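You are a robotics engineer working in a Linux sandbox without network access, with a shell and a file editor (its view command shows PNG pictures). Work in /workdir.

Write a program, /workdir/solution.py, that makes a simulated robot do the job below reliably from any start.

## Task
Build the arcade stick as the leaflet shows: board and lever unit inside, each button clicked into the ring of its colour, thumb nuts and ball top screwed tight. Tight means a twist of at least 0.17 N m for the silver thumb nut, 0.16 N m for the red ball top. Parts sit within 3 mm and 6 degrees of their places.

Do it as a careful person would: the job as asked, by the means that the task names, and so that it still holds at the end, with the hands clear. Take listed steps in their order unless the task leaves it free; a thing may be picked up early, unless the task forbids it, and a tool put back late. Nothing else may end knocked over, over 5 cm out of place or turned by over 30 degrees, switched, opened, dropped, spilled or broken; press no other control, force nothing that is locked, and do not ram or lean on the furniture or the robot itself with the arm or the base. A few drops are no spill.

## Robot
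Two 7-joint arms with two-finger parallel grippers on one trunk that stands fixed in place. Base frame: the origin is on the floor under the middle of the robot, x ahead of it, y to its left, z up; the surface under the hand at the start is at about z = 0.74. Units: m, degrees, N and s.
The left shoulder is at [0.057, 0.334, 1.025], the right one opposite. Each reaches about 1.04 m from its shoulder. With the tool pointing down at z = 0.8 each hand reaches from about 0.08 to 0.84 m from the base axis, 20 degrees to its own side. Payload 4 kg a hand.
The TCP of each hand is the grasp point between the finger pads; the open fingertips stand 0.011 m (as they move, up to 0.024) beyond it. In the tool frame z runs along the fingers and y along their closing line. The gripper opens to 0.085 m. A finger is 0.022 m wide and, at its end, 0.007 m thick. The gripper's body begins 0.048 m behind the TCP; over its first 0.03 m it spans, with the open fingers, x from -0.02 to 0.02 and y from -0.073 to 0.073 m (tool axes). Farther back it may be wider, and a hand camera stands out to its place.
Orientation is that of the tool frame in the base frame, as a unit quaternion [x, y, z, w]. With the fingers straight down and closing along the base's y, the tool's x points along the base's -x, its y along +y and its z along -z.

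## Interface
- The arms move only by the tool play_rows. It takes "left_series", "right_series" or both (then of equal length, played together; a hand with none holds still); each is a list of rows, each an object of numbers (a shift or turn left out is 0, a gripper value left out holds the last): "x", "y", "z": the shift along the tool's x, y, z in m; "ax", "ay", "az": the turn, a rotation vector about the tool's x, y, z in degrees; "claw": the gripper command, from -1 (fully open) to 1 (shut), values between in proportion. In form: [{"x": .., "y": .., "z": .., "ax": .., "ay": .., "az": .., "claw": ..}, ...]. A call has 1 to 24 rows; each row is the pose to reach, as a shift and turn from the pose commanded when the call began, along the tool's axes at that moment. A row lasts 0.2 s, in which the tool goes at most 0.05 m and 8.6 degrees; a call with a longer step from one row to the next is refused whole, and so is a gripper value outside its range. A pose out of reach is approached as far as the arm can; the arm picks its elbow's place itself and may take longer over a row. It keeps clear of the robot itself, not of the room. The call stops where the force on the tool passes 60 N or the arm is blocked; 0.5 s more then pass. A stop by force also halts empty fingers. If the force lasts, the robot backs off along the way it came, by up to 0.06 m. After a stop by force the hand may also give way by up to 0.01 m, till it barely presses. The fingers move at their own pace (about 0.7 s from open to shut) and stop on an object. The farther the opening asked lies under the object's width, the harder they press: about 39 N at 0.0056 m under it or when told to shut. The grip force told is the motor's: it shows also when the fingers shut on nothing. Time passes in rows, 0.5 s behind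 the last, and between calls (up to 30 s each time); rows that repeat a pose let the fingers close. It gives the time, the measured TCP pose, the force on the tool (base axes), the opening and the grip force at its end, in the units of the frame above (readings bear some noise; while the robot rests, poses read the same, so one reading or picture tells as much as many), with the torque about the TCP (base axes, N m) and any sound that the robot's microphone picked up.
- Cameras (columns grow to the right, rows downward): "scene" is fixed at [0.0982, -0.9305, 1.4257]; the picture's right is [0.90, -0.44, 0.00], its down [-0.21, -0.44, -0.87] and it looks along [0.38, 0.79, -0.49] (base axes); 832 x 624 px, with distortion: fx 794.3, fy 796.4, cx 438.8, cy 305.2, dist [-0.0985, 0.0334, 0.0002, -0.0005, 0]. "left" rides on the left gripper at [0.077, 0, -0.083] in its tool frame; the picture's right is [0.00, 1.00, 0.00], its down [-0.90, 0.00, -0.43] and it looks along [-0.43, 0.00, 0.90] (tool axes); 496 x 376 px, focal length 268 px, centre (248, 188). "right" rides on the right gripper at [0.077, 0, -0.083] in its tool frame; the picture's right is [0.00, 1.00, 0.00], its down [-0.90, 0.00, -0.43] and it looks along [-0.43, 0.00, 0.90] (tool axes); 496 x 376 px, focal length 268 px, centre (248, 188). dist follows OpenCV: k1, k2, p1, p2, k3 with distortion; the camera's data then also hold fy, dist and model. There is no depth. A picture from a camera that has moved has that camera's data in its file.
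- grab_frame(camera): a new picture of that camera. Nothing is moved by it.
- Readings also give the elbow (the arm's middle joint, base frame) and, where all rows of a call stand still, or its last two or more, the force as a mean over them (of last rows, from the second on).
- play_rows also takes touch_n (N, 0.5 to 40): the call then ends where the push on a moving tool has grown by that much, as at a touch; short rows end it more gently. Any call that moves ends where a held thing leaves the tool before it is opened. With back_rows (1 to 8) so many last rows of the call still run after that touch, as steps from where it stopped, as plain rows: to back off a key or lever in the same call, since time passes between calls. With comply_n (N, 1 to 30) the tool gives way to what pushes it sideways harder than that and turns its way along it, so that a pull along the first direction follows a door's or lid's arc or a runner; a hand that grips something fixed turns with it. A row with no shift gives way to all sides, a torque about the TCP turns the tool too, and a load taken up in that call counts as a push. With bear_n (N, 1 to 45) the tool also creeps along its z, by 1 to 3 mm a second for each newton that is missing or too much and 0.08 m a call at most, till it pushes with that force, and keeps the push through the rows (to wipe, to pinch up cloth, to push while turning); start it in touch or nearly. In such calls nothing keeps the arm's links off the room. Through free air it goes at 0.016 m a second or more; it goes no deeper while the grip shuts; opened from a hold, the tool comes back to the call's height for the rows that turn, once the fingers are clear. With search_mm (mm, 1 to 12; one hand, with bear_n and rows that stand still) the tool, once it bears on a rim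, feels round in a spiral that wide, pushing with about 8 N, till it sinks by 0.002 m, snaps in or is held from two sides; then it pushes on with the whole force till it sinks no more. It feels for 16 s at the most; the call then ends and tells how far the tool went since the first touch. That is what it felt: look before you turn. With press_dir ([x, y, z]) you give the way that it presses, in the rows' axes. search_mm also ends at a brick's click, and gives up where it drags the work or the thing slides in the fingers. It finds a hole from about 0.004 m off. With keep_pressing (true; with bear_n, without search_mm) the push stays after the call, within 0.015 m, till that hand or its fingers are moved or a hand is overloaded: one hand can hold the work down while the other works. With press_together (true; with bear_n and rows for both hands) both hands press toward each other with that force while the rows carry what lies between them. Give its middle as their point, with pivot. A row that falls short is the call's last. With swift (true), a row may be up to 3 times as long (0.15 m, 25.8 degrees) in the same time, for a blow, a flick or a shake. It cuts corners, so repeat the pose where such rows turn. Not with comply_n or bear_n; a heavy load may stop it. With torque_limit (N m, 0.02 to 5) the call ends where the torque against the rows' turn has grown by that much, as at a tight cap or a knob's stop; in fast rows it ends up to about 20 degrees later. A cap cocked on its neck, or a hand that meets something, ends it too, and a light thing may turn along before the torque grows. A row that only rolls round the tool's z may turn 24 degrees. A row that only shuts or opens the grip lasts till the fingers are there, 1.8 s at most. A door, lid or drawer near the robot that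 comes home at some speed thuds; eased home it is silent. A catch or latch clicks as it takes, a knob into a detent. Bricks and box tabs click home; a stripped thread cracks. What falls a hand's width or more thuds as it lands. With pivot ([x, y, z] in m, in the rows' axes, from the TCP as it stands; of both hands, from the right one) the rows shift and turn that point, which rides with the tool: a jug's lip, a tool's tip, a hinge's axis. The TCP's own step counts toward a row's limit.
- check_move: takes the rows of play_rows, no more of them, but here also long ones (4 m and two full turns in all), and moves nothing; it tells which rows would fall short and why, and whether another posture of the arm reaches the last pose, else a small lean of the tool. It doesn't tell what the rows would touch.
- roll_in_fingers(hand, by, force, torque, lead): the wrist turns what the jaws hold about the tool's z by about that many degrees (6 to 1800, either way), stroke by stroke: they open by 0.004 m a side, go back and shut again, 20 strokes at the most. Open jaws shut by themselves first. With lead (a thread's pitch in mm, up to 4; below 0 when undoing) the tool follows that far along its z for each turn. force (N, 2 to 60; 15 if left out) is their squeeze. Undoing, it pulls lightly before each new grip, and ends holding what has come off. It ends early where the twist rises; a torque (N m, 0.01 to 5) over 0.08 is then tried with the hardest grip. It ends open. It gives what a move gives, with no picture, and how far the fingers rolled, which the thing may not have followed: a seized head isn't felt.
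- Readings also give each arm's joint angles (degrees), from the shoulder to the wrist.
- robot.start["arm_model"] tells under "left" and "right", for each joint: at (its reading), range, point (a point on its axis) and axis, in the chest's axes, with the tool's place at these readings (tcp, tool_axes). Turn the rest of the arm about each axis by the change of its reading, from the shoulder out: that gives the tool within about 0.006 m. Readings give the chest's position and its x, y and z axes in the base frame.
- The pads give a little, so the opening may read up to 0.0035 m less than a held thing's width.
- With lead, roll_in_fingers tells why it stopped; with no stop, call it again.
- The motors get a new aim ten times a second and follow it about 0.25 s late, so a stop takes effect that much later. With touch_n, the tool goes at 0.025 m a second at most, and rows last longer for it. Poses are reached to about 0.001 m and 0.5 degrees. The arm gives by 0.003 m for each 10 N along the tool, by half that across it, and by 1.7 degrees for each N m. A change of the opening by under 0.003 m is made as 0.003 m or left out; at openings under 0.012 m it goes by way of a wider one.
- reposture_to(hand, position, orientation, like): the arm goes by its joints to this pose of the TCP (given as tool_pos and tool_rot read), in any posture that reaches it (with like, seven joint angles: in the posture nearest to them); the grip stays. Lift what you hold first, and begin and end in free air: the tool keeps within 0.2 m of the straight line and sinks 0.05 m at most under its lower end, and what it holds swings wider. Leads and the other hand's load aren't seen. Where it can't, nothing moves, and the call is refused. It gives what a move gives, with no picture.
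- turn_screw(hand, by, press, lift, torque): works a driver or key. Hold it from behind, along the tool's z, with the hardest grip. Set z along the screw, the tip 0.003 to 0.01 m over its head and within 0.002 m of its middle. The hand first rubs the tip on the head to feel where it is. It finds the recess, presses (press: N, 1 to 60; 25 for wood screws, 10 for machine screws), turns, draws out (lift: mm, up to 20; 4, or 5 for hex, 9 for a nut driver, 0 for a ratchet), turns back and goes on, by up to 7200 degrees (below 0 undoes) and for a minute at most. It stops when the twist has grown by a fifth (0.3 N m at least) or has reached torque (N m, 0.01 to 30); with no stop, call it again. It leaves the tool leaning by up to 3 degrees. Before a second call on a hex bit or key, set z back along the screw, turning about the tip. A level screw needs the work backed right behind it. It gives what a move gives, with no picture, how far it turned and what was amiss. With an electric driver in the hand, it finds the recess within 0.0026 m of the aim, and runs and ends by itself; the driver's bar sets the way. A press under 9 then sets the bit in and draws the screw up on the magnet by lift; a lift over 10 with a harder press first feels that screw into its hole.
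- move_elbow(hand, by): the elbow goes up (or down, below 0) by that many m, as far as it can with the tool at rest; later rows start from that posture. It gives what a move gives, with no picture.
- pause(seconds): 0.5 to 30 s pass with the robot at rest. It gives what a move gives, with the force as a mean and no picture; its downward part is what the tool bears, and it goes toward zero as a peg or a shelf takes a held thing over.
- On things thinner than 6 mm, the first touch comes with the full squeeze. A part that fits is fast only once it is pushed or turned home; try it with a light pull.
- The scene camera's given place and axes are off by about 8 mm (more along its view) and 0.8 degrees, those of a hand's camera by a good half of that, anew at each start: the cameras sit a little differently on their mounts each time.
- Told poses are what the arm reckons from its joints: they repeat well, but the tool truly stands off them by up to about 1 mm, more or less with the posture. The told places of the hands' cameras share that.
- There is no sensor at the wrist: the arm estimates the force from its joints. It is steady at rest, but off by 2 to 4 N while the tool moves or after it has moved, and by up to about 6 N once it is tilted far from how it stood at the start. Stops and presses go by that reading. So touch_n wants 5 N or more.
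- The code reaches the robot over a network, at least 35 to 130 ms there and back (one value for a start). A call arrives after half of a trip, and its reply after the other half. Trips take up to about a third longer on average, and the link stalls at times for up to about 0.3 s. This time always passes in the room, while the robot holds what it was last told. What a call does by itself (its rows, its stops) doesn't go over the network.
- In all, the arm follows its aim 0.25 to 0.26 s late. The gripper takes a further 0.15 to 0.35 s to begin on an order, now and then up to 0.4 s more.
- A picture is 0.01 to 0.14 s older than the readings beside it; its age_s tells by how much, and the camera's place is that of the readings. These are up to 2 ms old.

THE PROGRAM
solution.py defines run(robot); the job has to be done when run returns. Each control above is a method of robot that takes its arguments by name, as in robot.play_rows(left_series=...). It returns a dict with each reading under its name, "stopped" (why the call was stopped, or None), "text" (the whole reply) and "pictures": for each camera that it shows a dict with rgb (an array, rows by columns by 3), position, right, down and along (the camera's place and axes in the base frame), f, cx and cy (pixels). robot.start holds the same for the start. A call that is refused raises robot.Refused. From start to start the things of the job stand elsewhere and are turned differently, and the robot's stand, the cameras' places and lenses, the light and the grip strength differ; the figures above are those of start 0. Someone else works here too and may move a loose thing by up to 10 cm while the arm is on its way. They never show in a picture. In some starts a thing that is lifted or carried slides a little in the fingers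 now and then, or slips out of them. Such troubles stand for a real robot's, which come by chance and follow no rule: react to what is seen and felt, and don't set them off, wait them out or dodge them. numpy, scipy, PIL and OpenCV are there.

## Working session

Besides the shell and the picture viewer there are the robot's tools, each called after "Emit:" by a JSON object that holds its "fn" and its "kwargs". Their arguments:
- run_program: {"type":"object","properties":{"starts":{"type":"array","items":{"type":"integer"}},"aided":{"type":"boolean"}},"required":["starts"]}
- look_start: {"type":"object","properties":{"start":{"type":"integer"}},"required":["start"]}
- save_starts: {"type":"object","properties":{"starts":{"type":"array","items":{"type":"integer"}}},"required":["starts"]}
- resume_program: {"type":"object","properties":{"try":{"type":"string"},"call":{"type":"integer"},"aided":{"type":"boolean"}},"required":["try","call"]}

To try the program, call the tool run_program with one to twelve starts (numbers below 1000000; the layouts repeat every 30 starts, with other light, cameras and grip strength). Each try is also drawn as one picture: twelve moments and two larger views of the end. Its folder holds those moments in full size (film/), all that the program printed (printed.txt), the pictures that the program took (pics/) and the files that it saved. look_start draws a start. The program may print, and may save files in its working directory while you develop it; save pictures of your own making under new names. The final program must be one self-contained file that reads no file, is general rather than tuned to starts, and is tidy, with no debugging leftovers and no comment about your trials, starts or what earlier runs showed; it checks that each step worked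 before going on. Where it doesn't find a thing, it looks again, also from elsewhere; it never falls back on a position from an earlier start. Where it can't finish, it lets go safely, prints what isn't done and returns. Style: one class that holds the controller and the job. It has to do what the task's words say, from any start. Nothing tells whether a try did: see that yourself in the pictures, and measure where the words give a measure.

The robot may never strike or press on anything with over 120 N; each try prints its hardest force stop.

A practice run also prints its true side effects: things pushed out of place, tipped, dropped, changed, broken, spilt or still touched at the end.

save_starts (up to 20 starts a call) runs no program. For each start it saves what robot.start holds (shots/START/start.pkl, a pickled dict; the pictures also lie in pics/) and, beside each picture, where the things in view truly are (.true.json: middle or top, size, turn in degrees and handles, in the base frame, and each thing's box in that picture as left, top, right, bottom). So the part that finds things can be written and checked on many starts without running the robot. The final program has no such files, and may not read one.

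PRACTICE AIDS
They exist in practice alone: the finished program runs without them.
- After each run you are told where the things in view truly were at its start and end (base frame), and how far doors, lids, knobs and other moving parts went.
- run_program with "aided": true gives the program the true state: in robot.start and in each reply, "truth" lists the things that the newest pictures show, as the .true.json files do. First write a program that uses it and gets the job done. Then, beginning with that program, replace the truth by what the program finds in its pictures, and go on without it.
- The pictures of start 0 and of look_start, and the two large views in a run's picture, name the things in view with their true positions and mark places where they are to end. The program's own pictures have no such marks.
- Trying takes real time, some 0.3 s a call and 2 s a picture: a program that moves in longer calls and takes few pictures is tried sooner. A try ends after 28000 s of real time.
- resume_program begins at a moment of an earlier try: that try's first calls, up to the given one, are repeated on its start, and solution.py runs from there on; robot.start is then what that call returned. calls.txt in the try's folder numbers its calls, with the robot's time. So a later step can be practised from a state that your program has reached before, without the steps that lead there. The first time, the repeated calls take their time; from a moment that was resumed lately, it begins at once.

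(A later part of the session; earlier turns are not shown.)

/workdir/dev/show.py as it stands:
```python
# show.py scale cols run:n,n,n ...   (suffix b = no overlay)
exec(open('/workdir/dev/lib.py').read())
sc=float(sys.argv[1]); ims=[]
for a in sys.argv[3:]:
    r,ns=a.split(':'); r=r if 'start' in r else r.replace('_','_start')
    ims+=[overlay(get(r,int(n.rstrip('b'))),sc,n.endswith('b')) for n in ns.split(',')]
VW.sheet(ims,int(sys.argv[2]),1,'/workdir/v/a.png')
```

Emit:
{"fn": "run_program", "kwargs": {"starts": [321,324,325,326,327,328,329,330,331,332,333,334]}}

```text
start 321: the program ran to its end; ended at 1129 s after 633 calls; force stops 0; side effects: none; picture: runs/055_start321/film.png
truly, at the start (base frame, m): arcade stick case middle [0.526, 0.257, 0.774], turned -83.0 degrees; encoder board middle [0.376, 0.471, 0.745], turned 177.0 degrees; lever unit middle [0.345, 0.625, 0.78], turned -25.0 degrees; top panel middle [0.532, 0.562, 0.764], turned -79.0 degrees; shaft cover middle [0.606, -0.21, 0.754], turned -128.0 degrees; dust washer middle [0.543, -0.012, 0.754], turned -114.0 degrees; silver thumb nut middle [0.364, 0.286, 0.746], turned 103.0 degrees; silver thumb nut middle [0.348, 0.163, 0.746], turned 90.0 degrees; silver thumb nut middle [0.613, 0.075, 0.746], turned -23.0 degrees; silver thumb nut middle [0.355, 0.218, 0.746], turned -173.0 degrees; red arcade button middle [0.369, 0.037, 0.755], turned -83.0 degrees; yellow arcade button middle [0.466, -0.106, 0.755], turned 1.0 degrees; green arcade button middle [0.498, 0.068, 0.755], turned -8.0 degrees; blue arcade button middle [0.426, 0.027, 0.755], turned -175.0 degrees; red arcade button middle [0.443, -0.286, 0.755], turned -41.0 degrees; yellow arcade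 button middle [0.504, -0.202, 0.755], turned 93.0 degrees
truly, at the end (base frame, m): arcade stick case middle [0.525, 0.257, 0.774], turned -83.0 degrees; top panel middle [0.525, 0.257, 0.794], turned -83.0 degrees; shaft cover middle [0.508, 0.333, 0.806], turned -103.0 degrees; dust washer middle [0.508, 0.334, 0.798], turned -79.0 degrees; silver thumb nut middle [0.588, 0.388, 0.803], turned 41.0 degrees; silver thumb nut middle [0.463, 0.125, 0.803], turned 50.0 degrees; silver thumb nut middle [0.433, 0.369, 0.803], turned 172.0 degrees; silver thumb nut middle [0.618, 0.144, 0.803], turned -123.0 degrees; red arcade button middle [0.53, 0.266, 0.792], turned -48.0 degrees; yellow arcade button middle [0.548, 0.229, 0.792], turned 65.0 degrees; green arcade button middle [0.553, 0.19, 0.792], turned 6.0 degrees; blue arcade button middle [0.554, 0.151, 0.792], turned -162.0 degrees; red arcade button middle [0.491, 0.261, 0.792], turned 8.0 degrees; yellow arcade button middle [0.509, 0.224, 0.792], turned 129.0 degrees; green arcade button middle [0.514, 0.185, 0.792], turned 35.0 degrees; blue arcade button middle [0.515, 0.146, 0.792], turned 89.0 degrees
[629 1120s] The arcade stick is built.

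start 324: the program ran to its end; ended at 1390 s after 782 calls; force stops 0; side effects: none; picture: runs/055_start324/film.png
truly, at the start (base frame, m): arcade stick case middle [0.627, 0.09, 0.774], turned -90.0 degrees; encoder board middle [0.459, 0.307, 0.745], turned -106.0 degrees; lever unit middle [0.49, 0.526, 0.78], turned -43.0 degrees; top panel middle [0.668, 0.432, 0.764], turned -91.0 degrees; shaft cover middle [0.748, -0.119, 0.754], turned 61.0 degrees; dust washer middle [0.669, -0.153, 0.754], turned -99.0 degrees; silver thumb nut middle [0.537, 0.34, 0.746], turned -37.0 degrees; silver thumb nut middle [0.764, 0.05, 0.746], turned 84.0 degrees; silver thumb nut middle [0.441, 0.204, 0.746], turned 149.0 degrees; silver thumb nut middle [0.431, -0.232, 0.746], turned 168.0 degrees; red arcade button middle [0.489, -0.069, 0.755], turned -147.0 degrees; yellow arcade button middle [0.499, -0.158, 0.755], turned 44.0 degrees; green arcade button middle [0.483, -0.356, 0.755], turned -147.0 degrees; blue arcade button middle [0.735, -0.249, 0.755], turned -22.0 degrees; red arcade button middle [0.583, -0.115, 0.755], turned 133.0 degrees; yellow arcade button middle [0.484, -0.235, 0.755], turned -177.0 degrees
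truly, at the end (base frame, m): arcade stick case middle [0.592, 0.11, 0.774], turned -90.0 degrees; top panel middle [0.591, 0.111, 0.794], turned -90.0 degrees; shaft cover middle [0.584, 0.188, 0.806], turned 73.0 degrees; dust washer middle [0.584, 0.188, 0.798], turned -77.0 degrees; silver thumb nut middle [0.515, 0.234, 0.803], turned 60.0 degrees; silver thumb nut middle [0.671, 0.232, 0.803], turned 62.0 degrees; silver thumb nut middle [0.513, -0.012, 0.803], turned 150.0 degrees; red arcade button middle [0.597, 0.119, 0.792], turned -131.0 degrees; yellow arcade button middle [0.611, 0.08, 0.792], turned 142.0 degrees; green arcade button middle [0.611, 0.041, 0.792], turned -155.0 degrees; blue arcade button middle [0.607, 0.002, 0.792], turned 178.0 degrees; red arcade button middle [0.558, 0.119, 0.792], turned -167.0 degrees; yellow arcade button middle [0.572, 0.08, 0.792], turned -120.0 degrees; green arcade button middle [0.572, 0.041, 0.792], turned -148.0 degrees; blue arcade button middle [0.568, 0.002, 0.792], turned -14.0 degrees; small white button middle [0.659, 0.118, 0.792], turned 7.0 degrees
[298 594s] Trying again: the nut slipped out of the fingers.
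[531 975s] Trying again: what seemed a red button is a ball.
[571 1034s] Trying again: the yellow button slid in the fingers.
[572 1036s] Trying again: the yellow button slipped out of the fingers.
[779 1384s] The arcade stick is built.

start 325: the program ran to its end; ended at 1332 s after 735 calls; force stops 0; side effects: none; picture: runs/055_start325/film.png
truly, at the start (base frame, m): arcade stick case middle [0.587, 0.199, 0.774], turned -85.0 degrees; encoder board middle [0.398, 0.51, 0.745], turned 169.0 degrees; lever unit middle [0.37, 0.642, 0.78], turned -47.0 degrees; top panel middle [0.571, 0.512, 0.764], turned -81.0 degrees; shaft cover middle [0.587, -0.313, 0.754], turned -108.0 degrees; dust washer middle [0.68, -0.01, 0.754], turned -82.0 degrees; silver thumb nut middle [0.441, 0.288, 0.746], turned -175.0 degrees; silver thumb nut middle [0.374, 0.278, 0.746], turned -22.0 degrees; silver thumb nut middle [0.499, -0.043, 0.746], turned 46.0 degrees; silver thumb nut middle [0.503, -0.209, 0.746], turned -98.0 degrees; red arcade button middle [0.407, 0.114, 0.755], turned 4.0 degrees; yellow arcade button middle [0.467, -0.153, 0.755], turned 109.0 degrees; green arcade button middle [0.668, -0.072, 0.755], turned -153.0 degrees; blue arcade button middle [0.535, -0.331, 0.755], turned 99.0 degrees; red arcade button middle [0.395, 0.223, 0.755], turned 37.0 degrees; yellow arcade button middle [0.454, 0.028, 0.755], turned 78.0 degrees
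truly, at the end (base frame, m): arcade stick case middle [0.589, 0.201, 0.774], turned -85.0 degrees; top panel middle [0.59, 0.201, 0.794], turned -85.0 degrees; shaft cover middle [0.575, 0.278, 0.806], turned -42.0 degrees; dust washer middle [0.575, 0.278, 0.798], turned 66.0 degrees; silver thumb nut middle [0.677, 0.084, 0.803], turned -159.0 degrees; silver thumb nut middle [0.658, 0.329, 0.803], turned -51.0 degrees; silver thumb nut middle [0.521, 0.072, 0.803], turned 11.0 degrees; silver thumb nut middle [0.502, 0.317, 0.803], turned 177.0 degrees; red arcade button middle [0.556, 0.206, 0.792], turned 14.0 degrees; yellow arcade button middle [0.574, 0.169, 0.792], turned 109.0 degrees; green arcade button middle [0.577, 0.13, 0.792], turned -79.0 degrees; blue arcade button middle [0.615, 0.094, 0.792], turned -176.0 degrees; red arcade button middle [0.595, 0.209, 0.792], turned 37.0 degrees; yellow arcade button middle [0.612, 0.172, 0.792], turned 44.0 degrees; green arcade button middle [0.615, 0.133, 0.792], turned -8.0 degrees; blue arcade button middle [0.576, 0.091, 0.792], turned 145.0 degrees
[625 1109s] Trying again: the panel does not take the washer.
[647 1156s] Trying again: the washer did not come between the fingers as it should.
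[731 1323s] The arcade stick is built.

start 326: the program ran to its end; ended at 1328 s after 736 calls; force stops 0; side effects: none; picture: runs/055_start326/film.png
truly, at the start (base frame, m): arcade stick case middle [0.625, 0.144, 0.774], turned -90.0 degrees; encoder board middle [0.448, 0.4, 0.745], turned -37.0 degrees; lever unit middle [0.45, 0.597, 0.78], turned -177.0 degrees; top panel middle [0.616, 0.476, 0.764], turned -81.0 degrees; shaft cover middle [0.717, -0.156, 0.754], turned 67.0 degrees; dust washer middle [0.776, -0.079, 0.754], turned -57.0 degrees; silver thumb nut middle [0.622, -0.113, 0.746], turned 12.0 degrees; silver thumb nut middle [0.446, 0.144, 0.746], turned 108.0 degrees; silver thumb nut middle [0.409, 0.224, 0.746], turned -58.0 degrees; silver thumb nut middle [0.476, 0.096, 0.746], turned 2.0 degrees; red arcade button middle [0.526, -0.261, 0.755], turned 155.0 degrees; yellow arcade button middle [0.692, -0.088, 0.755], turned -174.0 degrees; green arcade button middle [0.721, -0.205, 0.755], turned -99.0 degrees; blue arcade button middle [0.566, -0.34, 0.755], turned 40.0 degrees; red arcade button middle [0.513, -0.126, 0.755], turned -105.0 degrees; yellow arcade button middle [0.476, 0.038, 0.755], turned 130.0 degrees
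truly, at the end (base frame, m): arcade stick case middle [0.603, 0.153, 0.774], turned -90.0 degrees; top panel middle [0.603, 0.154, 0.794], turned -90.0 degrees; shaft cover middle [0.596, 0.231, 0.806], turned 98.0 degrees; dust washer middle [0.595, 0.231, 0.798], turned -33.0 degrees; silver thumb nut middle [0.526, 0.277, 0.803], turned -82.0 degrees; silver thumb nut middle [0.681, 0.03, 0.803], turned 124.0 degrees; silver thumb nut middle [0.682, 0.276, 0.803], turned -99.0 degrees; silver thumb nut middle [0.525, 0.031, 0.803], turned -43.0 degrees; red arcade button middle [0.57, 0.162, 0.792], turned -174.0 degrees; yellow arcade button middle [0.584, 0.123, 0.792], turned -97.0 degrees; green arcade button middle [0.583, 0.084, 0.792], turned -66.0 degrees; blue arcade button middle [0.579, 0.045, 0.792], turned 33.0 degrees; red arcade button middle [0.609, 0.162, 0.792], turned -76.0 degrees; yellow arcade button middle [0.623, 0.123, 0.792], turned -95.0 degrees; green arcade button middle [0.622, 0.084, 0.792], turned -177.0 degrees; blue arcade button middle [0.618, 0.045, 0.792], turned 71.0 degrees
[81 132s] Trying again: the panel slipped out of the fingers.
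[732 1320s] The arcade stick is built.

start 327: the program ran to its end; ended at 1151 s after 648 calls; force stops 0; side effects: none; picture: runs/055_start327/film.png
truly, at the start (base frame, m): arcade stick case middle [0.627, 0.201, 0.774], turned -94.0 degrees; encoder board middle [0.456, 0.358, 0.745], turned 4.0 degrees; lever unit middle [0.453, 0.586, 0.78], turned 96.0 degrees; top panel middle [0.637, 0.583, 0.764], turned -93.0 degrees; dust washer middle [0.569, 0.023, 0.754], turned -96.0 degrees; silver thumb nut middle [0.659, 0.451, 0.746], turned 179.0 degrees; silver thumb nut middle [0.452, 0.515, 0.746], turned -62.0 degrees; silver thumb nut middle [0.515, -0.065, 0.746], turned -69.0 degrees; silver thumb nut middle [0.427, 0.285, 0.746], turned 147.0 degrees; red arcade button middle [0.379, -0.215, 0.755], turned -154.0 degrees; yellow arcade button middle [0.408, 0.151, 0.755], turned 140.0 degrees; green arcade button middle [0.821, -0.049, 0.755], turned -54.0 degrees; blue arcade button middle [0.407, 0.074, 0.755], turned -67.0 degrees; red arcade button middle [0.478, 0.178, 0.755], turned 86.0 degrees; yellow arcade button middle [0.66, -0.192, 0.755], turned 49.0 degrees; green arcade button middle [0.417, -0.005, 0.755], turned -15.0 degrees
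truly, at the end (base frame, m): arcade stick case middle [0.627, 0.201, 0.774], turned -94.0 degrees; top panel middle [0.626, 0.202, 0.794], turned -93.0 degrees; shaft cover middle [0.624, 0.28, 0.806], turned 31.0 degrees; dust washer middle [0.624, 0.28, 0.798], turned -71.0 degrees; silver thumb nut middle [0.557, 0.329, 0.803], turned 31.0 degrees; silver thumb nut middle [0.697, 0.074, 0.803], turned -56.0 degrees; silver thumb nut middle [0.541, 0.084, 0.803], turned -95.0 degrees; silver thumb nut middle [0.712, 0.319, 0.803], turned 110.0 degrees; red arcade button middle [0.594, 0.212, 0.792], turned -126.0 degrees; yellow arcade button middle [0.645, 0.169, 0.792], turned 97.0 degrees; green arcade button middle [0.603, 0.133, 0.792], turned -60.0 degrees; blue arcade button middle [0.636, 0.092, 0.792], turned 98.0 degrees; red arcade button middle [0.633, 0.209, 0.792], turned 95.0 degrees; yellow arcade button middle [0.606, 0.172, 0.792], turned 105.0 degrees; green arcade button middle [0.642, 0.131, 0.792], turned -57.0 degrees; blue arcade button middle [0.597, 0.094, 0.792], turned 13.0 degrees
[644 1143s] The arcade stick is built.

start 328: the program ran to its end; ended at 1125 s after 627 calls; force stops 0; side effects: none; picture: runs/055_start328/film.png
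truly, at the start (base frame, m): arcade stick case middle [0.56, 0.223, 0.774], turned -93.0 degrees; encoder board middle [0.409, 0.455, 0.745], turned -89.0 degrees; lever unit middle [0.406, 0.633, 0.78], turned -75.0 degrees; top panel middle [0.584, 0.546, 0.764], turned -82.0 degrees; shaft cover middle [0.393, 0.026, 0.754], turned 57.0 degrees; dust washer middle [0.664, 0.036, 0.754], turned -75.0 degrees; silver thumb nut middle [0.397, 0.219, 0.746], turned -116.0 degrees; silver thumb nut middle [0.406, 0.091, 0.746], turned -119.0 degrees; silver thumb nut middle [0.415, 0.272, 0.746], turned 83.0 degrees; silver thumb nut middle [0.692, 0.257, 0.746], turned -180.0 degrees; red arcade button middle [0.546, -0.068, 0.755], turned 158.0 degrees; yellow arcade button middle [0.521, -0.188, 0.755], turned 149.0 degrees; green arcade button middle [0.463, -0.284, 0.755], turned -89.0 degrees; blue arcade button middle [0.45, -0.113, 0.755], turned -78.0 degrees; red arcade button middle [0.394, -0.101, 0.755], turned 95.0 degrees; yellow arcade button middle [0.389, -0.26, 0.755], turned 39.0 degrees
truly, at the end (base frame, m): arcade stick case middle [0.559, 0.223, 0.774], turned -93.0 degrees; top panel middle [0.558, 0.223, 0.794], turned -93.0 degrees; shaft cover middle [0.555, 0.301, 0.806], turned 61.0 degrees; dust washer middle [0.555, 0.302, 0.798], turned -50.0 degrees; silver thumb nut middle [0.643, 0.342, 0.803], turned -151.0 degrees; silver thumb nut middle [0.475, 0.104, 0.803], turned -149.0 degrees; silver thumb nut middle [0.63, 0.096, 0.803], turned 107.0 degrees; silver thumb nut middle [0.488, 0.35, 0.803], turned 144.0 degrees; red arcade button middle [0.526, 0.233, 0.792], turned 144.0 degrees; yellow arcade button middle [0.538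, 0.193, 0.792], turned 173.0 degrees; green arcade button middle [0.536, 0.154, 0.792], turned 1.0 degrees; blue arcade button middle [0.569, 0.113, 0.792], turned -51.0 degrees; red arcade button middle [0.565, 0.23, 0.792], turned 136.0 degrees; yellow arcade button middle [0.577, 0.191, 0.792], turned 99.0 degrees; green arcade button middle [0.575, 0.152, 0.792], turned 146.0 degrees; blue arcade button middle [0.53, 0.115, 0.792], turned -157.0 degrees
[623 1116s] The arcade stick is built.

start 329: the program ran to its end; ended at 1277 s after 700 calls; force stops 0; side effects: none; picture: runs/055_start329/film.png
truly, at the start (base frame, m): arcade stick case middle [0.615, 0.14, 0.774], turned -91.0 degrees; encoder board middle [0.46, 0.367, 0.745], turned 11.0 degrees; lever unit middle [0.46, 0.602, 0.78], turned 17.0 degrees; top panel middle [0.661, 0.463, 0.764], turned -90.0 degrees; shaft cover middle [0.509, -0.058, 0.754], turned 49.0 degrees; dust washer middle [0.722, -0.051, 0.754], turned -109.0 degrees; silver thumb nut middle [0.455, -0.03, 0.746], turned 3.0 degrees; silver thumb nut middle [0.448, 0.239, 0.746], turned 42.0 degrees; silver thumb nut middle [0.462, -0.187, 0.746], turned 81.0 degrees; silver thumb nut middle [0.434, 0.294, 0.746], turned -120.0 degrees; red arcade button middle [0.814, -0.196, 0.755], turned -76.0 degrees; yellow arcade button middle [0.553, -0.278, 0.755], turned -99.0 degrees; green arcade button middle [0.627, -0.15, 0.755], turned 41.0 degrees; blue arcade button middle [0.72, -0.162, 0.755], turned -158.0 degrees; red arcade button middle [0.455, 0.114, 0.755], turned 32.0 degrees; yellow arcade button middle [0.456, -0.298, 0.755], turned 82.0 degrees
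truly, at the end (base frame, m): arcade stick case middle [0.6, 0.147, 0.774], turned -91.0 degrees; top panel middle [0.6, 0.148, 0.794], turned -91.0 degrees; shaft cover middle [0.594, 0.225, 0.806], turned 59.0 degrees; dust washer middle [0.594, 0.225, 0.798], turned -89.0 degrees; silver thumb nut middle [0.52, 0.025, 0.803], turned 62.0 degrees; silver thumb nut middle [0.676, 0.022, 0.803], turned -161.0 degrees; silver thumb nut middle [0.525, 0.271, 0.803], turned -15.0 degrees; silver thumb nut middle [0.681, 0.268, 0.803], turned -157.0 degrees; red arcade button middle [0.567, 0.156, 0.792], turned -48.0 degrees; yellow arcade button middle [0.58, 0.117, 0.792], turned -12.0 degrees; green arcade button middle [0.618, 0.077, 0.792], turned 83.0 degrees; blue arcade button middle [0.574, 0.039, 0.792], turned -100.0 degrees; red arcade button middle [0.606, 0.155, 0.792], turned 41.0 degrees; yellow arcade button middle [0.619, 0.116, 0.792], turned 151.0 degrees; green arcade button middle [0.579, 0.078, 0.792], turned -85.0 degrees; blue arcade button middle [0.613, 0.038, 0.792], turned -59.0 degrees
[32 68s] Trying again: the board is not where it was.
[697 1269s] The arcade stick is built.

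start 330: the program ran to its end; ended at 1327 s after 746 calls; force stops 0; side effects: none; picture: runs/055_start330/film.png
truly, at the start (base frame, m): arcade stick case middle [0.662, 0.246, 0.774], turned -95.0 degrees; encoder board middle [0.542, 0.486, 0.745], turned 58.0 degrees; lever unit middle [0.551, 0.667, 0.78], turned -63.0 degrees; top panel middle [0.732, 0.568, 0.764], turned -90.0 degrees; shaft cover middle [0.524, 0.012, 0.754], turned -73.0 degrees; dust washer middle [0.688, -0.016, 0.754], turned -90.0 degrees; silver thumb nut middle [0.501, 0.394, 0.746], turned 180.0 degrees; silver thumb nut middle [0.498, 0.074, 0.746], turned 87.0 degrees; silver thumb nut middle [0.479, 0.028, 0.746], turned -56.0 degrees; silver thumb nut middle [0.679, 0.07, 0.746], turned 117.0 degrees; red arcade button middle [0.532, 0.321, 0.755], turned 169.0 degrees; yellow arcade button middle [0.426, -0.041, 0.755], turned 93.0 degrees; green arcade button middle [0.636, -0.278, 0.755], turned -26.0 degrees; blue arcade button middle [0.538, -0.034, 0.755], turned 177.0 degrees; red arcade button middle [0.501, 0.143, 0.755], turned 158.0 degrees; yellow arcade button middle [0.491, -0.264, 0.755], turned 13.0 degrees
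truly, at the end (base frame, m): arcade stick case middle [0.65, 0.249, 0.774], turned -95.0 degrees; top panel middle [0.649, 0.25, 0.794], turned -95.0 degrees; shaft cover middle [0.649, 0.328, 0.806], turned -66.0 degrees; dust washer middle [0.649, 0.328, 0.798], turned -66.0 degrees; silver thumb nut middle [0.738, 0.365, 0.803], turned 119.0 degrees; silver thumb nut middle [0.716, 0.12, 0.803], turned -50.0 degrees; silver thumb nut middle [0.561, 0.134, 0.803], turned -39.0 degrees; silver thumb nut middle [0.583, 0.379, 0.803], turned -3.0 degrees; red arcade button middle [0.617, 0.261, 0.792], turned 168.0 degrees; yellow arcade button middle [0.666, 0.217, 0.792], turned 88.0 degrees; green arcade button middle [0.624, 0.182, 0.792], turned 78.0 degrees; blue arcade button middle [0.655, 0.14, 0.792], turned -132.0 degrees; red arcade button middle [0.656, 0.257, 0.792], turned 174.0 degrees; yellow arcade button middle [0.627, 0.221, 0.792], turned 110.0 degrees; green arcade button middle [0.663, 0.179, 0.792], turned 80.0 degrees; blue arcade button middle [0.616, 0.143, 0.792], turned -95.0 degrees
[506 919s] Trying again: the red button is not where it was.
[742 1319s] The arcade stick is built.

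start 331: the program ran to its end; ended at 1216 s after 665 calls; force stops 0; side effects: none; picture: runs/055_start331/film.png
truly, at the start (base frame, m): arcade stick case middle [0.573, 0.195, 0.774], turned -87.0 degrees; encoder board middle [0.405, 0.43, 0.745], turned -112.0 degrees; lever unit middle [0.401, 0.614, 0.78], turned -78.0 degrees; top panel middle [0.595, 0.535, 0.764], turned -82.0 degrees; shaft cover middle [0.417, 0.084, 0.754], turned -180.0 degrees; dust washer middle [0.658, -0.011, 0.754], turned -65.0 degrees; silver thumb nut middle [0.357, 0.33, 0.746], turned -93.0 degrees; silver thumb nut middle [0.418, 0.014, 0.746], turned 170.0 degrees; silver thumb nut middle [0.507, -0.001, 0.746], turned -102.0 degrees; silver thumb nut middle [0.549, -0.121, 0.746], turned 105.0 degrees; red arcade button middle [0.49, -0.186, 0.755], turned -172.0 degrees; yellow arcade button middle [0.551, -0.063, 0.755], turned 56.0 degrees; green arcade button middle [0.408, -0.224, 0.755], turned -134.0 degrees; blue arcade button middle [0.445, -0.06, 0.755], turned -5.0 degrees; red arcade button middle [0.609, -0.303, 0.755], turned 112.0 degrees; yellow arcade button middle [0.59, 0.003, 0.755], turned 99.0 degrees
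truly, at the end (base frame, m): arcade stick case middle [0.573, 0.195, 0.774], turned -86.0 degrees; top panel middle [0.573, 0.195, 0.794], turned -86.0 degrees; shaft cover middle [0.56, 0.272, 0.806], turned 169.0 degrees; dust washer middle [0.56, 0.273, 0.798], turned -71.0 degrees; silver thumb nut middle [0.644, 0.322, 0.803], turned -137.0 degrees; silver thumb nut middle [0.659, 0.077, 0.803], turned -128.0 degrees; silver thumb nut middle [0.503, 0.067, 0.803], turned -143.0 degrees; silver thumb nut middle [0.488, 0.313, 0.803], turned -9.0 degrees; red arcade button middle [0.579, 0.204, 0.792], turned -138.0 degrees; yellow arcade button middle [0.556, 0.163, 0.792], turned 74.0 degrees; green arcade button middle [0.598, 0.127, 0.792], turned -102.0 degrees; blue arcade button middle [0.596, 0.087, 0.792], turned 126.0 degrees; red arcade button middle [0.54, 0.201, 0.792], turned 146.0 degrees; yellow arcade button middle [0.595, 0.166, 0.792], turned 132.0 degrees; green arcade button middle [0.559, 0.124, 0.792], turned -34.0 degrees; blue arcade button middle [0.557, 0.085, 0.792], turned -132.0 degrees
[499 921s] Trying again: the green button is not where it was.
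[661 1208s] The arcade stick is built.

start 332: the program ran to its end; ended at 1194 s after 670 calls; force stops 0; side effects: none; picture: runs/055_start332/film.png
truly, at the start (base frame, m): arcade stick case middle [0.607, 0.258, 0.774], turned -84.0 degrees; encoder board middle [0.439, 0.497, 0.745], turned -83.0 degrees; lever unit middle [0.428, 0.663, 0.78], turned -25.0 degrees; top panel middle [0.621, 0.562, 0.764], turned -82.0 degrees; shaft cover middle [0.751, -0.064, 0.754], turned 119.0 degrees; dust washer middle [0.624, 0.068, 0.754], turned -73.0 degrees; silver thumb nut middle [0.408, 0.332, 0.746], turned -36.0 degrees; silver thumb nut middle [0.554, 0.042, 0.746], turned 68.0 degrees; silver thumb nut middle [0.741, 0.305, 0.746], turned -4.0 degrees; silver thumb nut middle [0.473, 0.216, 0.746], turned 138.0 degrees; red arcade button middle [0.595, -0.091, 0.755], turned 68.0 degrees; yellow arcade button middle [0.486, 0.031, 0.755], turned 132.0 degrees; green arcade button middle [0.427, 0.145, 0.755], turned -174.0 degrees; blue arcade button middle [0.605, -0.007, 0.755], turned -5.0 degrees; red arcade button middle [0.805, 0.044, 0.755], turned -61.0 degrees; yellow arcade button middle [0.548, -0.309, 0.755], turned 61.0 degrees
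truly, at the end (base frame, m): arcade stick case middle [0.607, 0.258, 0.774], turned -83.0 degrees; top panel middle [0.606, 0.258, 0.794], turned -83.0 degrees; shaft cover middle [0.589, 0.334, 0.806], turned 143.0 degrees; dust washer middle [0.589, 0.335, 0.798], turned -46.0 degrees; silver thumb nut middle [0.67, 0.389, 0.803], turned -80.0 degrees; silver thumb nut middle [0.543, 0.127, 0.803], turned 15.0 degrees; silver thumb nut middle [0.515, 0.371, 0.803], turned -46.0 degrees; silver thumb nut middle [0.698, 0.145, 0.803], turned 163.0 degrees; red arcade button middle [0.611, 0.267, 0.792], turned 108.0 degrees; yellow arcade button middle [0.629, 0.23, 0.792], turned -135.0 degrees; green arcade button middle [0.634, 0.191, 0.792], turned -167.0 degrees; blue arcade button middle [0.596, 0.147, 0.792], turned 2.0 degrees; red arcade button middle [0.572, 0.262, 0.792], turned -40.0 degrees; yellow arcade button middle [0.591, 0.225, 0.792], turned 167.0 degrees; green arcade button middle [0.595, 0.186, 0.792], turned -83.0 degrees; blue arcade button middle [0.634, 0.152, 0.792], turned 11.0 degrees
[667 1187s] The arcade stick is built.

start 333: the program ran to its end; ended at 1308 s after 744 calls; force stops 0; side effects: none; picture: runs/055_start333/film.png
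truly, at the start (base frame, m): arcade stick case middle [0.68, 0.147, 0.774], turned -99.0 degrees; encoder board middle [0.645, 0.35, 0.745], turned 5.0 degrees; lever unit middle [0.615, 0.727, 0.78], turned 26.0 degrees; top panel middle [0.694, 0.474, 0.764], turned -111.0 degrees; shaft cover middle [0.435, -0.091, 0.754], turned 98.0 degrees; dust washer middle [0.714, -0.065, 0.754], turned -106.0 degrees; silver thumb nut middle [0.653, -0.077, 0.746], turned -34.0 degrees; silver thumb nut middle [0.549, 0.259, 0.746], turned -17.0 degrees; silver thumb nut middle [0.426, -0.014, 0.746], turned -105.0 degrees; silver thumb nut middle [0.535, 0.084, 0.746], turned -113.0 degrees; red arcade button middle [0.475, -0.155, 0.755], turned -81.0 degrees; yellow arcade button middle [0.795, -0.182, 0.755], turned -117.0 degrees; green arcade button middle [0.486, 0.16, 0.755], turned -168.0 degrees; blue arcade button middle [0.518, -0.27, 0.755], turned -76.0 degrees; red arcade button middle [0.446, 0.092, 0.755], turned 155.0 degrees; yellow arcade button middle [0.49, -0.054, 0.755], turned 49.0 degrees
truly, at the end (base frame, m): arcade stick case middle [0.643, 0.164, 0.774], turned -99.0 degrees; top panel middle [0.643, 0.165, 0.794], turned -99.0 degrees; shaft cover middle [0.647, 0.242, 0.806], turned 122.0 degrees; dust washer middle [0.647, 0.243, 0.798], turned -92.0 degrees; silver thumb nut middle [0.585, 0.297, 0.803], turned -134.0 degrees; silver thumb nut middle [0.702, 0.03, 0.803], turned -111.0 degrees; silver thumb nut middle [0.548, 0.054, 0.803], turned -44.0 degrees; silver thumb nut middle [0.739, 0.273, 0.803], turned -127.0 degrees; red arcade button middle [0.611, 0.178, 0.792], turned -62.0 degrees; yellow arcade button middle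 [0.619, 0.137, 0.792], turned 30.0 degrees; green arcade button middle [0.652, 0.092, 0.792], turned 161.0 degrees; blue arcade button middle [0.642, 0.054, 0.792], turned -17.0 degrees; red arcade button middle [0.65, 0.172, 0.792], turned 176.0 degrees; yellow arcade button middle [0.658, 0.131, 0.792], turned 65.0 degrees; green arcade button middle [0.613, 0.098, 0.792], turned -167.0 degrees; blue arcade button middle [0.603, 0.06, 0.792], turned -45.0 degrees
[83 142s] Trying again: the lever slipped out of the fingers.
[458 875s] Trying again: the left hand was held up on its way.
[740 1300s] The arcade stick is built.

start 334: the program ran to its end; ended at 1311 s after 715 calls; force stops 0; side effects: none; picture: runs/055_start334/film.png
truly, at the start (base frame, m): arcade stick case middle [0.588, 0.114, 0.774], turned 90.0 degrees; encoder board middle [0.451, 0.378, 0.745], turned 64.0 degrees; lever unit middle [0.482, 0.512, 0.78], turned -168.0 degrees; top panel middle [0.639, 0.464, 0.764], turned -100.0 degrees; shaft cover middle [0.51, -0.075, 0.754], turned -151.0 degrees; dust washer middle [0.648, -0.14, 0.754], turned -70.0 degrees; silver thumb nut middle [0.606, 0.355, 0.746], turned 121.0 degrees; silver thumb nut middle [0.411, 0.1, 0.746], turned 82.0 degrees; silver thumb nut middle [0.75, 0.246, 0.746], turned 146.0 degrees; silver thumb nut middle [0.441, -0.084, 0.746], turned -170.0 degrees; red arcade button middle [0.431, -0.159, 0.755], turned -80.0 degrees; yellow arcade button middle [0.414, -0.016, 0.755], turned -107.0 degrees; green arcade button middle [0.482, -0.263, 0.755], turned -18.0 degrees; blue arcade button middle [0.406, -0.239, 0.755], turned 62.0 degrees; red arcade button middle [0.792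, -0.264, 0.755], turned -74.0 degrees; yellow arcade button middle [0.574, -0.088, 0.755], turned -138.0 degrees
truly, at the end (base frame, m): arcade stick case middle [0.581, 0.118, 0.774], turned 90.0 degrees; top panel middle [0.58, 0.119, 0.794], turned 90.0 degrees; shaft cover middle [0.59, 0.04, 0.806], turned 176.0 degrees; dust washer middle [0.589, 0.04, 0.798], turned -55.0 degrees; silver thumb nut middle [0.66, -0.004, 0.803], turned 48.0 degrees; silver thumb nut middle [0.504, -0.006, 0.803], turned 39.0 degrees; silver thumb nut middle [0.658, 0.242, 0.803], turned -39.0 degrees; silver thumb nut middle [0.502, 0.24, 0.803], turned 67.0 degrees; red arcade button middle [0.574, 0.111, 0.792], turned -46.0 degrees; yellow arcade button middle [0.56, 0.149, 0.792], turned -91.0 degrees; green arcade button middle [0.56, 0.188, 0.792], turned -8.0 degrees; blue arcade button middle [0.563, 0.227, 0.792], turned 79.0 degrees; red arcade button middle [0.613, 0.111, 0.792], turned -65.0 degrees; yellow arcade button middle [0.599, 0.15, 0.792], turned -51.0 degrees; green arcade button middle [0.599, 0.189, 0.792], turned 58.0 degrees; blue arcade button middle [0.602, 0.228, 0.792], turned 60.0 degrees
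[393 794s] Trying again: the white button is not where it was.
[712 1302s] The arcade stick is built.
```

```bash
cd /workdir && cp -r src/parts src/parts_055; W=200 ./lg 055_333 452 460; echo; W=170 ./lg 055_325 583 660 | grep -v look_around | head -90; echo; W=200 ./lg 055_324 566 573
```

```text
452 867s FIT insert/check_hold/measure_hold d [-0.15 -0.11 0.] at [0.91 0.26 35.7] yaw -170.02 n 62 sup 0.92
452 867s FIT insert/confirm d [-0.09 -0.42 -0.05] r [0. 0. -0.02] at [642.38 164.1 792.18] yaw -98.77 n 448 sup 0.98
453 868s l ease/move 1 [703.8 121.7 844.3] y-129 l1 e [-0.4 -0.7 -3.6] F [-0.3 -0.3 -0.6] Tz 0.1 w26.7 g48 J-51
454 870s l ease/move 5 [704.4 122.2 828.9] y-129 l1 e [0.2 -0.2 -3.] F [-0.9 -0.6 0.4] Tz 0.13 w26.7 g49 J-50
455 871s l ease/move 3 [704.3 121.9 821.2] y-129 l0 e [0.1 -0.5 -2.7] F [-1.7 0.2 1.6] Tz 0.08 w26.7 g49 J-50
456 872s l let_go/fing 1 [704.3 121.9 821.1] y-129 l0 e [0.1 -0.5 -2.8] F [-1.6 -0.1 0.6] Tz 0.08 w36.0 g0 J-50
457 873s l let_go/rise/move 2 [703.9 122. 860.9] y-129 l0 e [-0.3 -0.4 -3.] F [-0.6 0.8 -0.5] Tz -0.03 w36.0 g0 J-51
458 875s l click_in/travel 4 [704.9 122.7 832.3] y-129 l0 e [0. -0.4 -3.] F [-1.6 -0.6 1.1] Tz 0.15 w0.0 g38 J-50 STOP stopped in row 4 (left hand): the held thing left the tool; the commanded pose is
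458 875s PRINT Trying again: the left hand was held up on its way.
459 876s l look_around/look_from/travel/move 4 [704.7 123.1 939.8] y-129 l0 e [-0.2 0.4 -0.2] F [-0.1 0.3 -1.1] Tz -0.06 w0.0 g38 J-56
460 881s l look_around/look_from/travel 21 [704.8 122.6 940.1] y62 l0 e [-0.1 -0.1 0.1] F [-1.3 -0.9 -0.8] Tz 0.12 w85.1 g0 J110

583 1031s FIT insert/check_hold/measure_hold d [0.38 0.15 0.] at [0.22 -0.02 20.2] yaw 170.13 n 36 sup 0.97
583 1031s FIT insert/confirm d [-0.11 0.08 -0.04] r [0. 0. -0.02] at [590.23 201.14 791.91] yaw -85.44 n 440 sup 0.93
584 1032s l ease/move 1 [576.1 278.3 855.4] y-165 l0 e [-0. 0.2 -0.2] F [0.5 -0.9 0.1] Tz 0.06 w35.3 g46 J-4
585 1034s l ease/move 5 [576.3 278. 839.] y-165 l0 e [0.2 -0.1 -0.6] F [-1.2 -0.9 0.4] Tz -0.01 w34.9 g46 J-3
586 1038s l ease 21 [574.9 280. 838.1] y-165 l0 e [-0.3 0.2 -0.6] F [-0.8 -0.2 0.4] Tz -0.01 w34.9 g46 J-3
587 1042s l ease 15 [576.2 278.4 837.9] y-165 l0 e [0.1 0.3 -0.2] F [-0.2 -0.9 0.5] Tz -0.03 w34.9 g45 J-3
588 1043s l ease/move 6 [576.7 278.2 837.9] y-165 l0 e [0.6 0.1 15.8] F [-0.8 -1.3 0.3] Tz -0.09 w34.9 g45 J-4 STOP stopped in row 3 (left hand): the force on the tool ch
589 1045s l insert/pull_clear/move 5 [575.5 277.8 861.4] y-165 l0 e [-1.2 -0.4 0.] F [-0.8 -0.7 -0.2] Tz -0.05 w34.9 g45 J-4
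590 1046s l insert/travel/move 1 [576.2 278.1 883.2] y-165 l0 e [-0.5 -0.1 0.6] F [-0.2 -0.5 -0.2] Tz -0.09 w34.9 g46 J-5
591 1047s l insert/travel 3 [575.3 278.1 883.] y-165 l0 e [-0.8 -0. 0.4] F [-0.3 -0.2 0.2] Tz 0.0 w34.9 g46 J-5
592 1047s FIT insert/check_hold/measure_hold d [-0.64 0.17 0.] at [-0.61 0.07 20.2] yaw 170.13 n 36 sup 0.72
592 1047s FIT insert/confirm d [-0.08 -0.03 -0.15] r [0. 0. 0.01] at [590.15 201.11 791.77] yaw -85.42 n 412 sup 0.94
593 1048s l ease/move 1 [575.2 278.1 855.9] y-165 l0 e [-0.3 -0.2 0.4] F [-0.1 0.4 -0.5] Tz -0.03 w34.9 g46 J-5
594 1050s l ease/move 5 [575.3 277.9 838.9] y-165 l0 e [-0.2 -0.4 -0.6] F [-1.4 -0.5 0.2] Tz 0.06 w34.9 g46 J-4
595 1055s l ease 21 [574.2 280.3 838.7] y-165 l0 e [-0.4 0.3 0.1] F [-1.6 -2. 0.8] Tz -0.01 w34.9 g45 J-4
596 1058s l ease 15 [574.9 278.6 838.] y-165 l0 e [-0.6 0.3 0.] F [-0.4 -2.5 1.8] Tz 0.04 w34.9 g46 J-4
597 1060s l ease/move 6 [575.6 278.4 837.9] y-165 l0 e [0.1 0.1 15.9] F [-0.6 -2.3 1.7] Tz 0.03 w34.9 g46 J-4 STOP stopped in row 3 (left hand): the force on the tool cha
598 1061s l insert/pull_clear/move 5 [574.3 277.8 861.4] y-165 l0 e [-1.3 -0.6 0.] F [0. 0. -1.] Tz -0.03 w34.9 g46 J-5
599 1062s l insert/travel/move 1 [574.6 277.7 882.4] y-165 l0 e [-1. -0.7 -0.1] F [-0.6 -0.2 0.4] Tz 0.09 w34.9 g46 J-6
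600 1063s l insert/travel 3 [575.1 278.1 882.8] y-166 l0 e [-1.2 -0.2 0.3] F [-0.2 0.3 0.] Tz 0.11 w34.9 g46 J-5
601 1063s FIT insert/check_hold/measure_hold d [-0.34 0.04 0.] at [-0.63 0.03 20.2] yaw 170.13 n 36 sup 0.64
601 1063s FIT insert/confirm d [-0.07 0.22 0.12] r [0. 0. -0.02] at [590.08 201.33 791.88] yaw -85.44 n 445 sup 0.92
602 1064s l ease/move 1 [576.7 278.2 855.8] y-166 l0 e [-0.5 -0.3 0.2] F [-0.3 0.1 0.2] Tz 0.0 w34.9 g45 J-4
603 1066s l ease/move 5 [576.7 278.4 839.6] y-166 l0 e [-0.5 -0.1 0.] F [0.2 0.4 -0.2] Tz 0.02 w34.9 g46 J-4
604 1071s l ease 21 [575.8 280.3 838.] y-166 l0 e [-0.5 0. -0.7] F [-0.3 -0.6 0.1] Tz 0.05 w34.9 g45 J-4
605 1074s l ease 15 [576.4 279.1 838.1] y-166 l0 e [-0.8 0.6 0.] F [1. -0.2 0.2] Tz -0.05 w34.9 g46 J-4
606 1076s l ease/move 6 [577.6 278.3 837.9] y-166 l0 e [0.4 -0.2 15.8] F [0.1 -1.1 1.2] Tz -0.03 w34.9 g46 J-4 STOP stopped in row 3 (left hand): the force on the tool ch
607 1077s l insert/pull_clear/move 5 [576.3 278.1 861.2] y-166 l0 e [-1.3 -0.2 -0.2] F [0.6 -1.9 0.7] Tz -0.11 w34.9 g45 J-5
608 1078s l insert/travel/move 1 [576.3 278.2 882.8] y-166 l0 e [-1.3 -0.1 0.2] F [1.9 -2.8 -0.7] Tz -0.01 w34.9 g46 J-6
609 1079s l insert/travel 3 [575.4 278.7 882.6] y-165 l0 e [-1. 0.2 0.] F [2.6 -3. -0.7] Tz -0.09 w34.9 g46 J-6
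610 1079s FIT insert/check_hold/measure_hold d [-0.21 0.18 0.] at [-0.67 0.19 20.2] yaw 170.13 n 36 sup 0.53
610 1079s FIT insert/confirm d [0.08 -0.14 0.16] r [0. 0. -0.01] at [590.16 201.19 792.04] yaw -85.45 n 450 sup 0.92
611 1080s l ease/move 1 [576.6 279.9 855.6] y-165 l0 e [0. 0.6 -0.1] F [1.5 -3.3 0.5] Tz -0.03 w34.9 g46 J-6
612 1082s l ease/move 5 [575.9 279.2 839.7] y-165 l0 e [-0.7 -0.1 -0.] F [0.8 -1.9 0.7] Tz 0.1 w34.9 g46 J-5
613 1087s l ease 21 [575.3 281.5 838.9] y-165 l0 e [-0.4 0.5 0.] F [-0.8 -2.1 -1.] Tz 0.0 w34.9 g45 J-5
614 1090s l ease 15 [575.3 280. 838.] y-165 l0 e [-1.3 0.7 -0.2] F [0.1 -2.2 0.5] Tz -0.07 w34.9 g46 J-5
615 1092s l ease/move 6 [576.2 279.6 838.] y-165 l0 e [-0.4 0.3 15.8] F [0.2 -2.1 1.1] Tz -0.03 w34.9 g46 J-5 STOP stopped in row 3 (left hand): the force on the tool cha
616 1093s l insert/pull_clear/move 5 [575.6 279.2 861.5] y-165 l0 e [-0.6 -0.4 0.] F [-0.4 -2.2 0.1] Tz 0.0 w34.9 g46 J-6
617 1094s l insert/travel/move 1 [576.1 279.3 883.] y-165 l1 e [-0.1 -0.3 0.3] F [1.2 -1.5 -0.8] Tz -0.06 w34.9 g45 J-7
618 1095s l insert/travel 3 [576.3 278.8 882.9] y-165 l1 e [-0.3 0.3 0.2] F [1. -1.5 -0.3] Tz -0.01 w34.9 g46 J-7
619 1095s FIT insert/check_hold/measure_hold d [-0.28 0.13 0.] at [-0.85 0.22 20.2] yaw 170.13 n 35 sup 0.54
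619 1095s FIT insert/confirm d [0.13 0.08 0.06] r [0. 0. 0.02] at [590.29 201.27 792.1] yaw -85.43 n 446 sup 0.93
620 1096s l ease/move 1 [577.1 278. 855.9] y-165 l0 e [0.3 0.1 0.1] F [0.7 -0.9 0.7] Tz -0.06 w34.9 g46 J-6
621 1098s l ease/move 5 [576.7 277.4 839.4] y-165 l0 e [-0.1 -0.5 -0.4] F [-0.2 -1.6 1.6] Tz 0.02 w34.9 g46 J-6
622 1103s l ease 21 [575.6 279.5 838.8] y-165 l0 e [-0.3 -0.1 -0.1] F [0.1 -2.3 0.4] Tz 0.0 w34.9 g46 J-6
623 1106s l ease 15 [576.3 277.8 838.] y-165 l0 e [-0.5 -0.1 -0.3] F [-1.1 -1. 1.3] Tz 0.02 w34.9 g46 J-6
624 1108s l ease/move 6 [576.9 277.4 838.] y-165 l0 e [0.1 -0.5 15.7] F [-1.3 -1.1 1.5] Tz -0.07 w34.9 g45 J-6 STOP stopped in row 3 (left hand): the force on the tool ch
625 1109s l insert/pull_clear/move 5 [576.4 277.8 861.6] y-165 l0 e [-0.5 0.4 0.1] F [-0.1 -2.5 -0.5] Tz -0.01 w34.9 g46 J-7
625 1109s PRINT Trying again: the panel does not take the washer.
626 1110s l put_back/set_down/travel/move 1 [576.1 277.9 866.4] y-165 l1 e [-0.8 0.5 -0.5] F [0.1 -2.6 0.1] Tz 0.0 w34.9 g46 J-7
627 1114s l put_back/set_down/travel 15 [678.4 -9.6 813.1] y-70 l0 e [-1. -0.3 -0.1] F [0.5 0.3 -0.5] Tz 0.06 w34.9 g46 J-127
628 1116s l put_back/set_down/move 8 [678.5 -8.7 773.1] y-70 l0 e [-0.9 0.6 -0.8] F [-0.3 -2.4 1.1] Tz 0.01 w34.9 g46 J-126
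629 1117s l put_back/set_down/let_go/fing 1 [679.1 -8.7 773.7] y-70 l0 e [-0.3 0.6 -0.2] F [-1. -2.2 0.9] Tz -0.05 w46.8 g0 J-127
630 1118s l put_back/set_down/let_go/rise/move 2 [679.2 -8.8 814.2] y-70 l0 e [-0.2 0.5 0.3] F [0. -1.4 -0.8] Tz -0.01 w46.8 g0 J-128
639 1144s l travel 20 [575.9 277.7 940.3] y133 l0 e [-0.5 -0.2 0.2] F [0.1 -1.3 0.4] Tz -0.07 w84.8 g0 J50
640 1148s l take/travel 13 [679.6 -10. 873.2] y110 l0 e [-0.1 -0.1 0.1] F [-1.7 -1.8 -0.3] Tz 0.09 w52.1 g0 J43
642 1150s l take/travel 6 [678.5 -7.7 808.1] y110 l0 e [-0.4 0.2 0.] F [-2.2 -0.6 -1.3] Tz 0.08 w52.1 g0 J44
643 1150s FIT take/confirm d [-0.01 -0.01 0.] at [678.85 -7.88 753.] yaw -0.00 n 44 sup 0.95
644 1151s l take/move 1 [678.3 -7.7 800.6] y110 l0 e [-0.5 0.2 -0.5] F [-1.3 -0.3 0.3] Tz -0.01 w52.1 g0 J44
645 1153s l take/move 6 [678.3 -8.2 772.8] y110 l0 e [-0.5 -0.3 -0.3] F [-1.4 -0.9 1.] Tz 0.02 w52.1 g0 J45
646 1154s l take/close_on/fing 1 [679. -8.6 773.3] y110 l0 e [0.2 -0.7 0.2] F [0.3 -1. 1.8] Tz 0.05 w34.9 g46 J46
647 1156s l take/close_on/fing 1 [678.8 -8.4 772.9] y110 l0 e [-0. -0.5 -0.2] F [0.8 -0.8 0.5] Tz -0.02 w52.1 g0 J46
647 1156s PRINT Trying again: the washer did not come between the fingers as it should.

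566 1028s l take/move 6 [484.9 -234.4 778.4] y130 l0 e [0.8 0.3 -0.7] F [-0.2 -0.3 1.6] Tz 0.01 w47.6 g0 J4
567 1030s l take/close_on/fing 1 [485. -234.4 778.8] y130 l0 e [0.9 0.3 -0.3] F [-0.2 -0.3 2.] Tz 0.01 w32.8 g40 J4
568 1030s FIT take/measure_hold d [-0.3 -0.88 0.] at [-0.57 -0.13 38.8] yaw 129.95 n 66 sup 0.91
569 1031s l insert/travel/move 2 [484.5 -234.7 826.2] y130 l0 e [0.4 0. 0.3] F [-1. -0.3 0.5] Tz -0.03 w32.8 g40 J3
570 1034s l insert/travel 11 [572.9 79. 878.9] y150 l0 e [-0. -0.5 1.1] F [0.4 -0.9 -0.7] Tz 0.08 w32.4 g40 J21
571 1034s FIT insert/check_hold/measure_hold d [2.44 0.31 0.] at [1.86 0.17 38.8] yaw 129.95 n 64 sup 0.66
571 1034s PRINT Trying again: the yellow button slid in the fingers.
572 1036s l put_back/set_down/travel 13 [510.5 -137.9 877.] y136 l0 e [27.3 95.2 58.2] F [1.4 -0.5 1.1] Tz -0.03 w0.0 g32 J9 heard: thud STOP stopped in row 7 (left hand): the held thing left the tool
572 1036s PRINT Trying again: the yellow button slipped out of the fingers.
573 1037s l look_around/look_from/travel/move 3 [510.7 -137.1 940.3] y136 l0 e [0.2 0.8 0.3] F [-0.7 -0.5 0.] Tz -0.06 w0.0 g32 J8
```

```bash
cd /workdir && cat dev/t55.py | head -30; python dev/t55.py 042 044 045 050 053 055 2>&1 | tail -20; W=170 ./lg 055_325 660 700 | grep -v look_around | grep -E "w3[3-8]|FIT|STEP" | head -30; python dev/show.py 1.5 3 055_325:583b,592b,619b
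```

```text
# insertion attempts per kind
import sys,glob,re,collections
for run in sys.argv[1:]:
    C=collections.defaultdict(list)
    for f in sorted(glob.glob(f'/workdir/runs/{run}_start*/log.txt')):
        for blk in re.split(r'STEP \d+ ',open(f).read())[1:]:
            k=blk.split()[0]; k='button' if 'button' in blk.split()[1] else k
            C[k].append((len(re.findall(r'pull_clear/move',blk)),f.split('start')[1][:3]))
    print(run,{k:[f'{s}:{n}' for n,s in v if n] for k,v in C.items() if any(n for n,s in v)})
042 {'button': ['100:1', '217:2', '217:1', '231:2', '234:2', '239:2'], 'cover': ['232:4', '239:2'], 'washer': ['238:5'], 'ball': ['237:2']}
044 {'board': ['247:1'], 'lever': ['247:2'], 'nut': ['215:6'], 'button': ['240:1', '240:2', '249:1'], 'cover': ['250:1']}
045 {'lever': ['255:2'], 'nut': ['251:1', '257:1'], 'button': ['257:2', '259:1'], 'cover': ['251:2', '257:1', '258:2', '259:1', '265:2'], 'washer': ['265:1']}
050 {'board': ['304:1'], 'lever': ['305:1', '307:1'], 'nut': ['300:5', '301:2'], 'button': ['304:1', '306:2'], 'cover': ['300:5', '302:2', '311:2'], 'washer': ['302:2'], 'ball': ['302:2']}
053 {'nut': ['316:1'], 'button': ['314:1', '315:1', '323:1'], 'cover': ['312:3', '313:1', '314:4', '316:1', '322:2']}
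055 {'button': ['324:1'], 'cover': ['325:1', '326:2', '330:2', '332:2'], 'washer': ['325:5']}
661 1184s FIT take_stock/note_fallen/settled d [-0.02 0.1 0.] r [0. 0. -0.02] at [678.99 -8.71 753.] yaw -1.68 n 131 sup 0.89
668 1196s FIT take/confirm d [0.15 0. 0.] at [679.1 -8.56 753.] yaw -0.00 n 44 sup 0.93
671 1200s l take/close_on/fing 1 [679.2 -8.5 772.6] y90 l0 e [0.1 0.1 -0.5] F [-2.5 -1.4 -0.4] Tz 0.01 w38.0 g47 J65
672 1200s FIT take/measure_hold d [-0.06 -0.12 0.] at [0. -0.07 19.6] yaw 90.00 n 37 sup 0.97
673 1202s l insert/travel/move 3 [679.4 -8.2 834.3] y90 l0 e [0.3 0.4 -0.2] F [-1.9 -1. -0.3] Tz -0.06 w38.0 g46 J64
674 1205s l insert/travel 11 [576.1 278.6 882.4] y114 l0 e [0.1 0.3 0.2] F [-0.3 -1.6 -0.3] Tz 0.05 w38.0 g47 J71
675 1205s FIT insert/check_hold/measure_hold d [0.48 0.05 0.] at [0.48 -0.03 19.6] yaw 90.00 n 38 sup 0.89
675 1205s FIT insert/confirm d [0.02 -0.04 -0.21] r [0. 0. -0.02] at [590.21 201.16 791.89] yaw -85.43 n 290 sup 1.00
676 1206s l ease/move 1 [575.7 278.6 855.8] y114 l0 e [-0.2 0.1 0.8] F [-0.3 -1.6 0.4] Tz -0.05 w38.0 g47 J71
677 1207s l ease/move 4 [576.1 278.3 840.] y114 l0 e [0.2 -0.2 1.] F [-1.1 -1.1 1.6] Tz 0.11 w38.0 g46 J71
678 1212s l ease 21 [575.3 280. 838.7] y114 l0 e [0.3 -0.2 0.6] F [0.2 -3.4 -1.3] Tz -0.01 w38.0 g46 J73
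679 1216s l ease 15 [575.7 277.8 837.9] y114 l0 e [-0.2 -0.7 0.4] F [-2. -1.5 -0.3] Tz 0.03 w38.0 g46 J72
680 1217s l ease/move 6 [575.6 277.9 821.7] y114 l0 e [-0.3 -0.6 0.2] F [0. -1.7 0.1] Tz 0.02 w38.0 g47 J72
685 1222s STEP 19 ball cover (0, 0, 29) real 1809
689 1229s FIT take/confirm d [0.09 0.22 0.] at [435.21 -227.28 740.] yaw -0.00 n 44 sup 1.00
692 1234s l take/close_on/fing 1 [435.4 -227.5 769.2] y60 l0 e [0.2 -0.2 0.2] F [-1.6 -2.1 -1.1] Tz -0.21 w33.6 g46 J66
693 1234s FIT take/measure_hold d [0.68 -0.19 0.] at [0.55 0.13 29.2] yaw 60.00 n 29 sup 1.00
694 1235s l insert/travel/move 2 [435.5 -227.6 816.1] y60 l0 e [0.3 -0.3 -0.2] F [-1. -2.2 -0.8] Tz 0.01 w33.6 g46 J66
695 1239s l insert/travel 17 [575.7 279.1 901.5] y115 l0 e [-0.1 0.3 0.] F [1.1 -4. 0.7] Tz 0.0 w33.6 g46 J70
696 1239s FIT insert/check_hold/measure_hold d [-0.66 -0.04 0.] at [-0.11 0.09 29.2] yaw 60.00 n 30 sup 0.97
696 1239s FIT insert/confirm d [-0.12 0.31 0.06] r [0. 0. 0.05] at [590.1 201.47 791.95] yaw -85.38 n 312 sup 1.00
697 1240s l ease/move 1 [576.1 279.3 874.2] y115 l0 e [0.3 0.5 -0.3] F [1.6 -2.5 0.8] Tz 0.08 w33.6 g46 J70
698 1242s l ease/move 5 [575.5 278.6 858.4] y115 l0 e [-0.3 -0.2 -0.1] F [2.2 -1.6 2.3] Tz 0.02 w33.6 g47 J71
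699 1246s l ease 21 [575.4 278.5 857.1] y115 l0 e [-0.4 -0.3 0.1] F [0.7 -0.9 0.9] Tz -0.03 w33.6 g47 J71
700 1248s l ease/move 2 [575.6 278.2 854.] y115 l0 e [-0.2 -0.6 0.5] F [1.9 -0.6 1.8] Tz 0.0 w33.6 g47 J71
```

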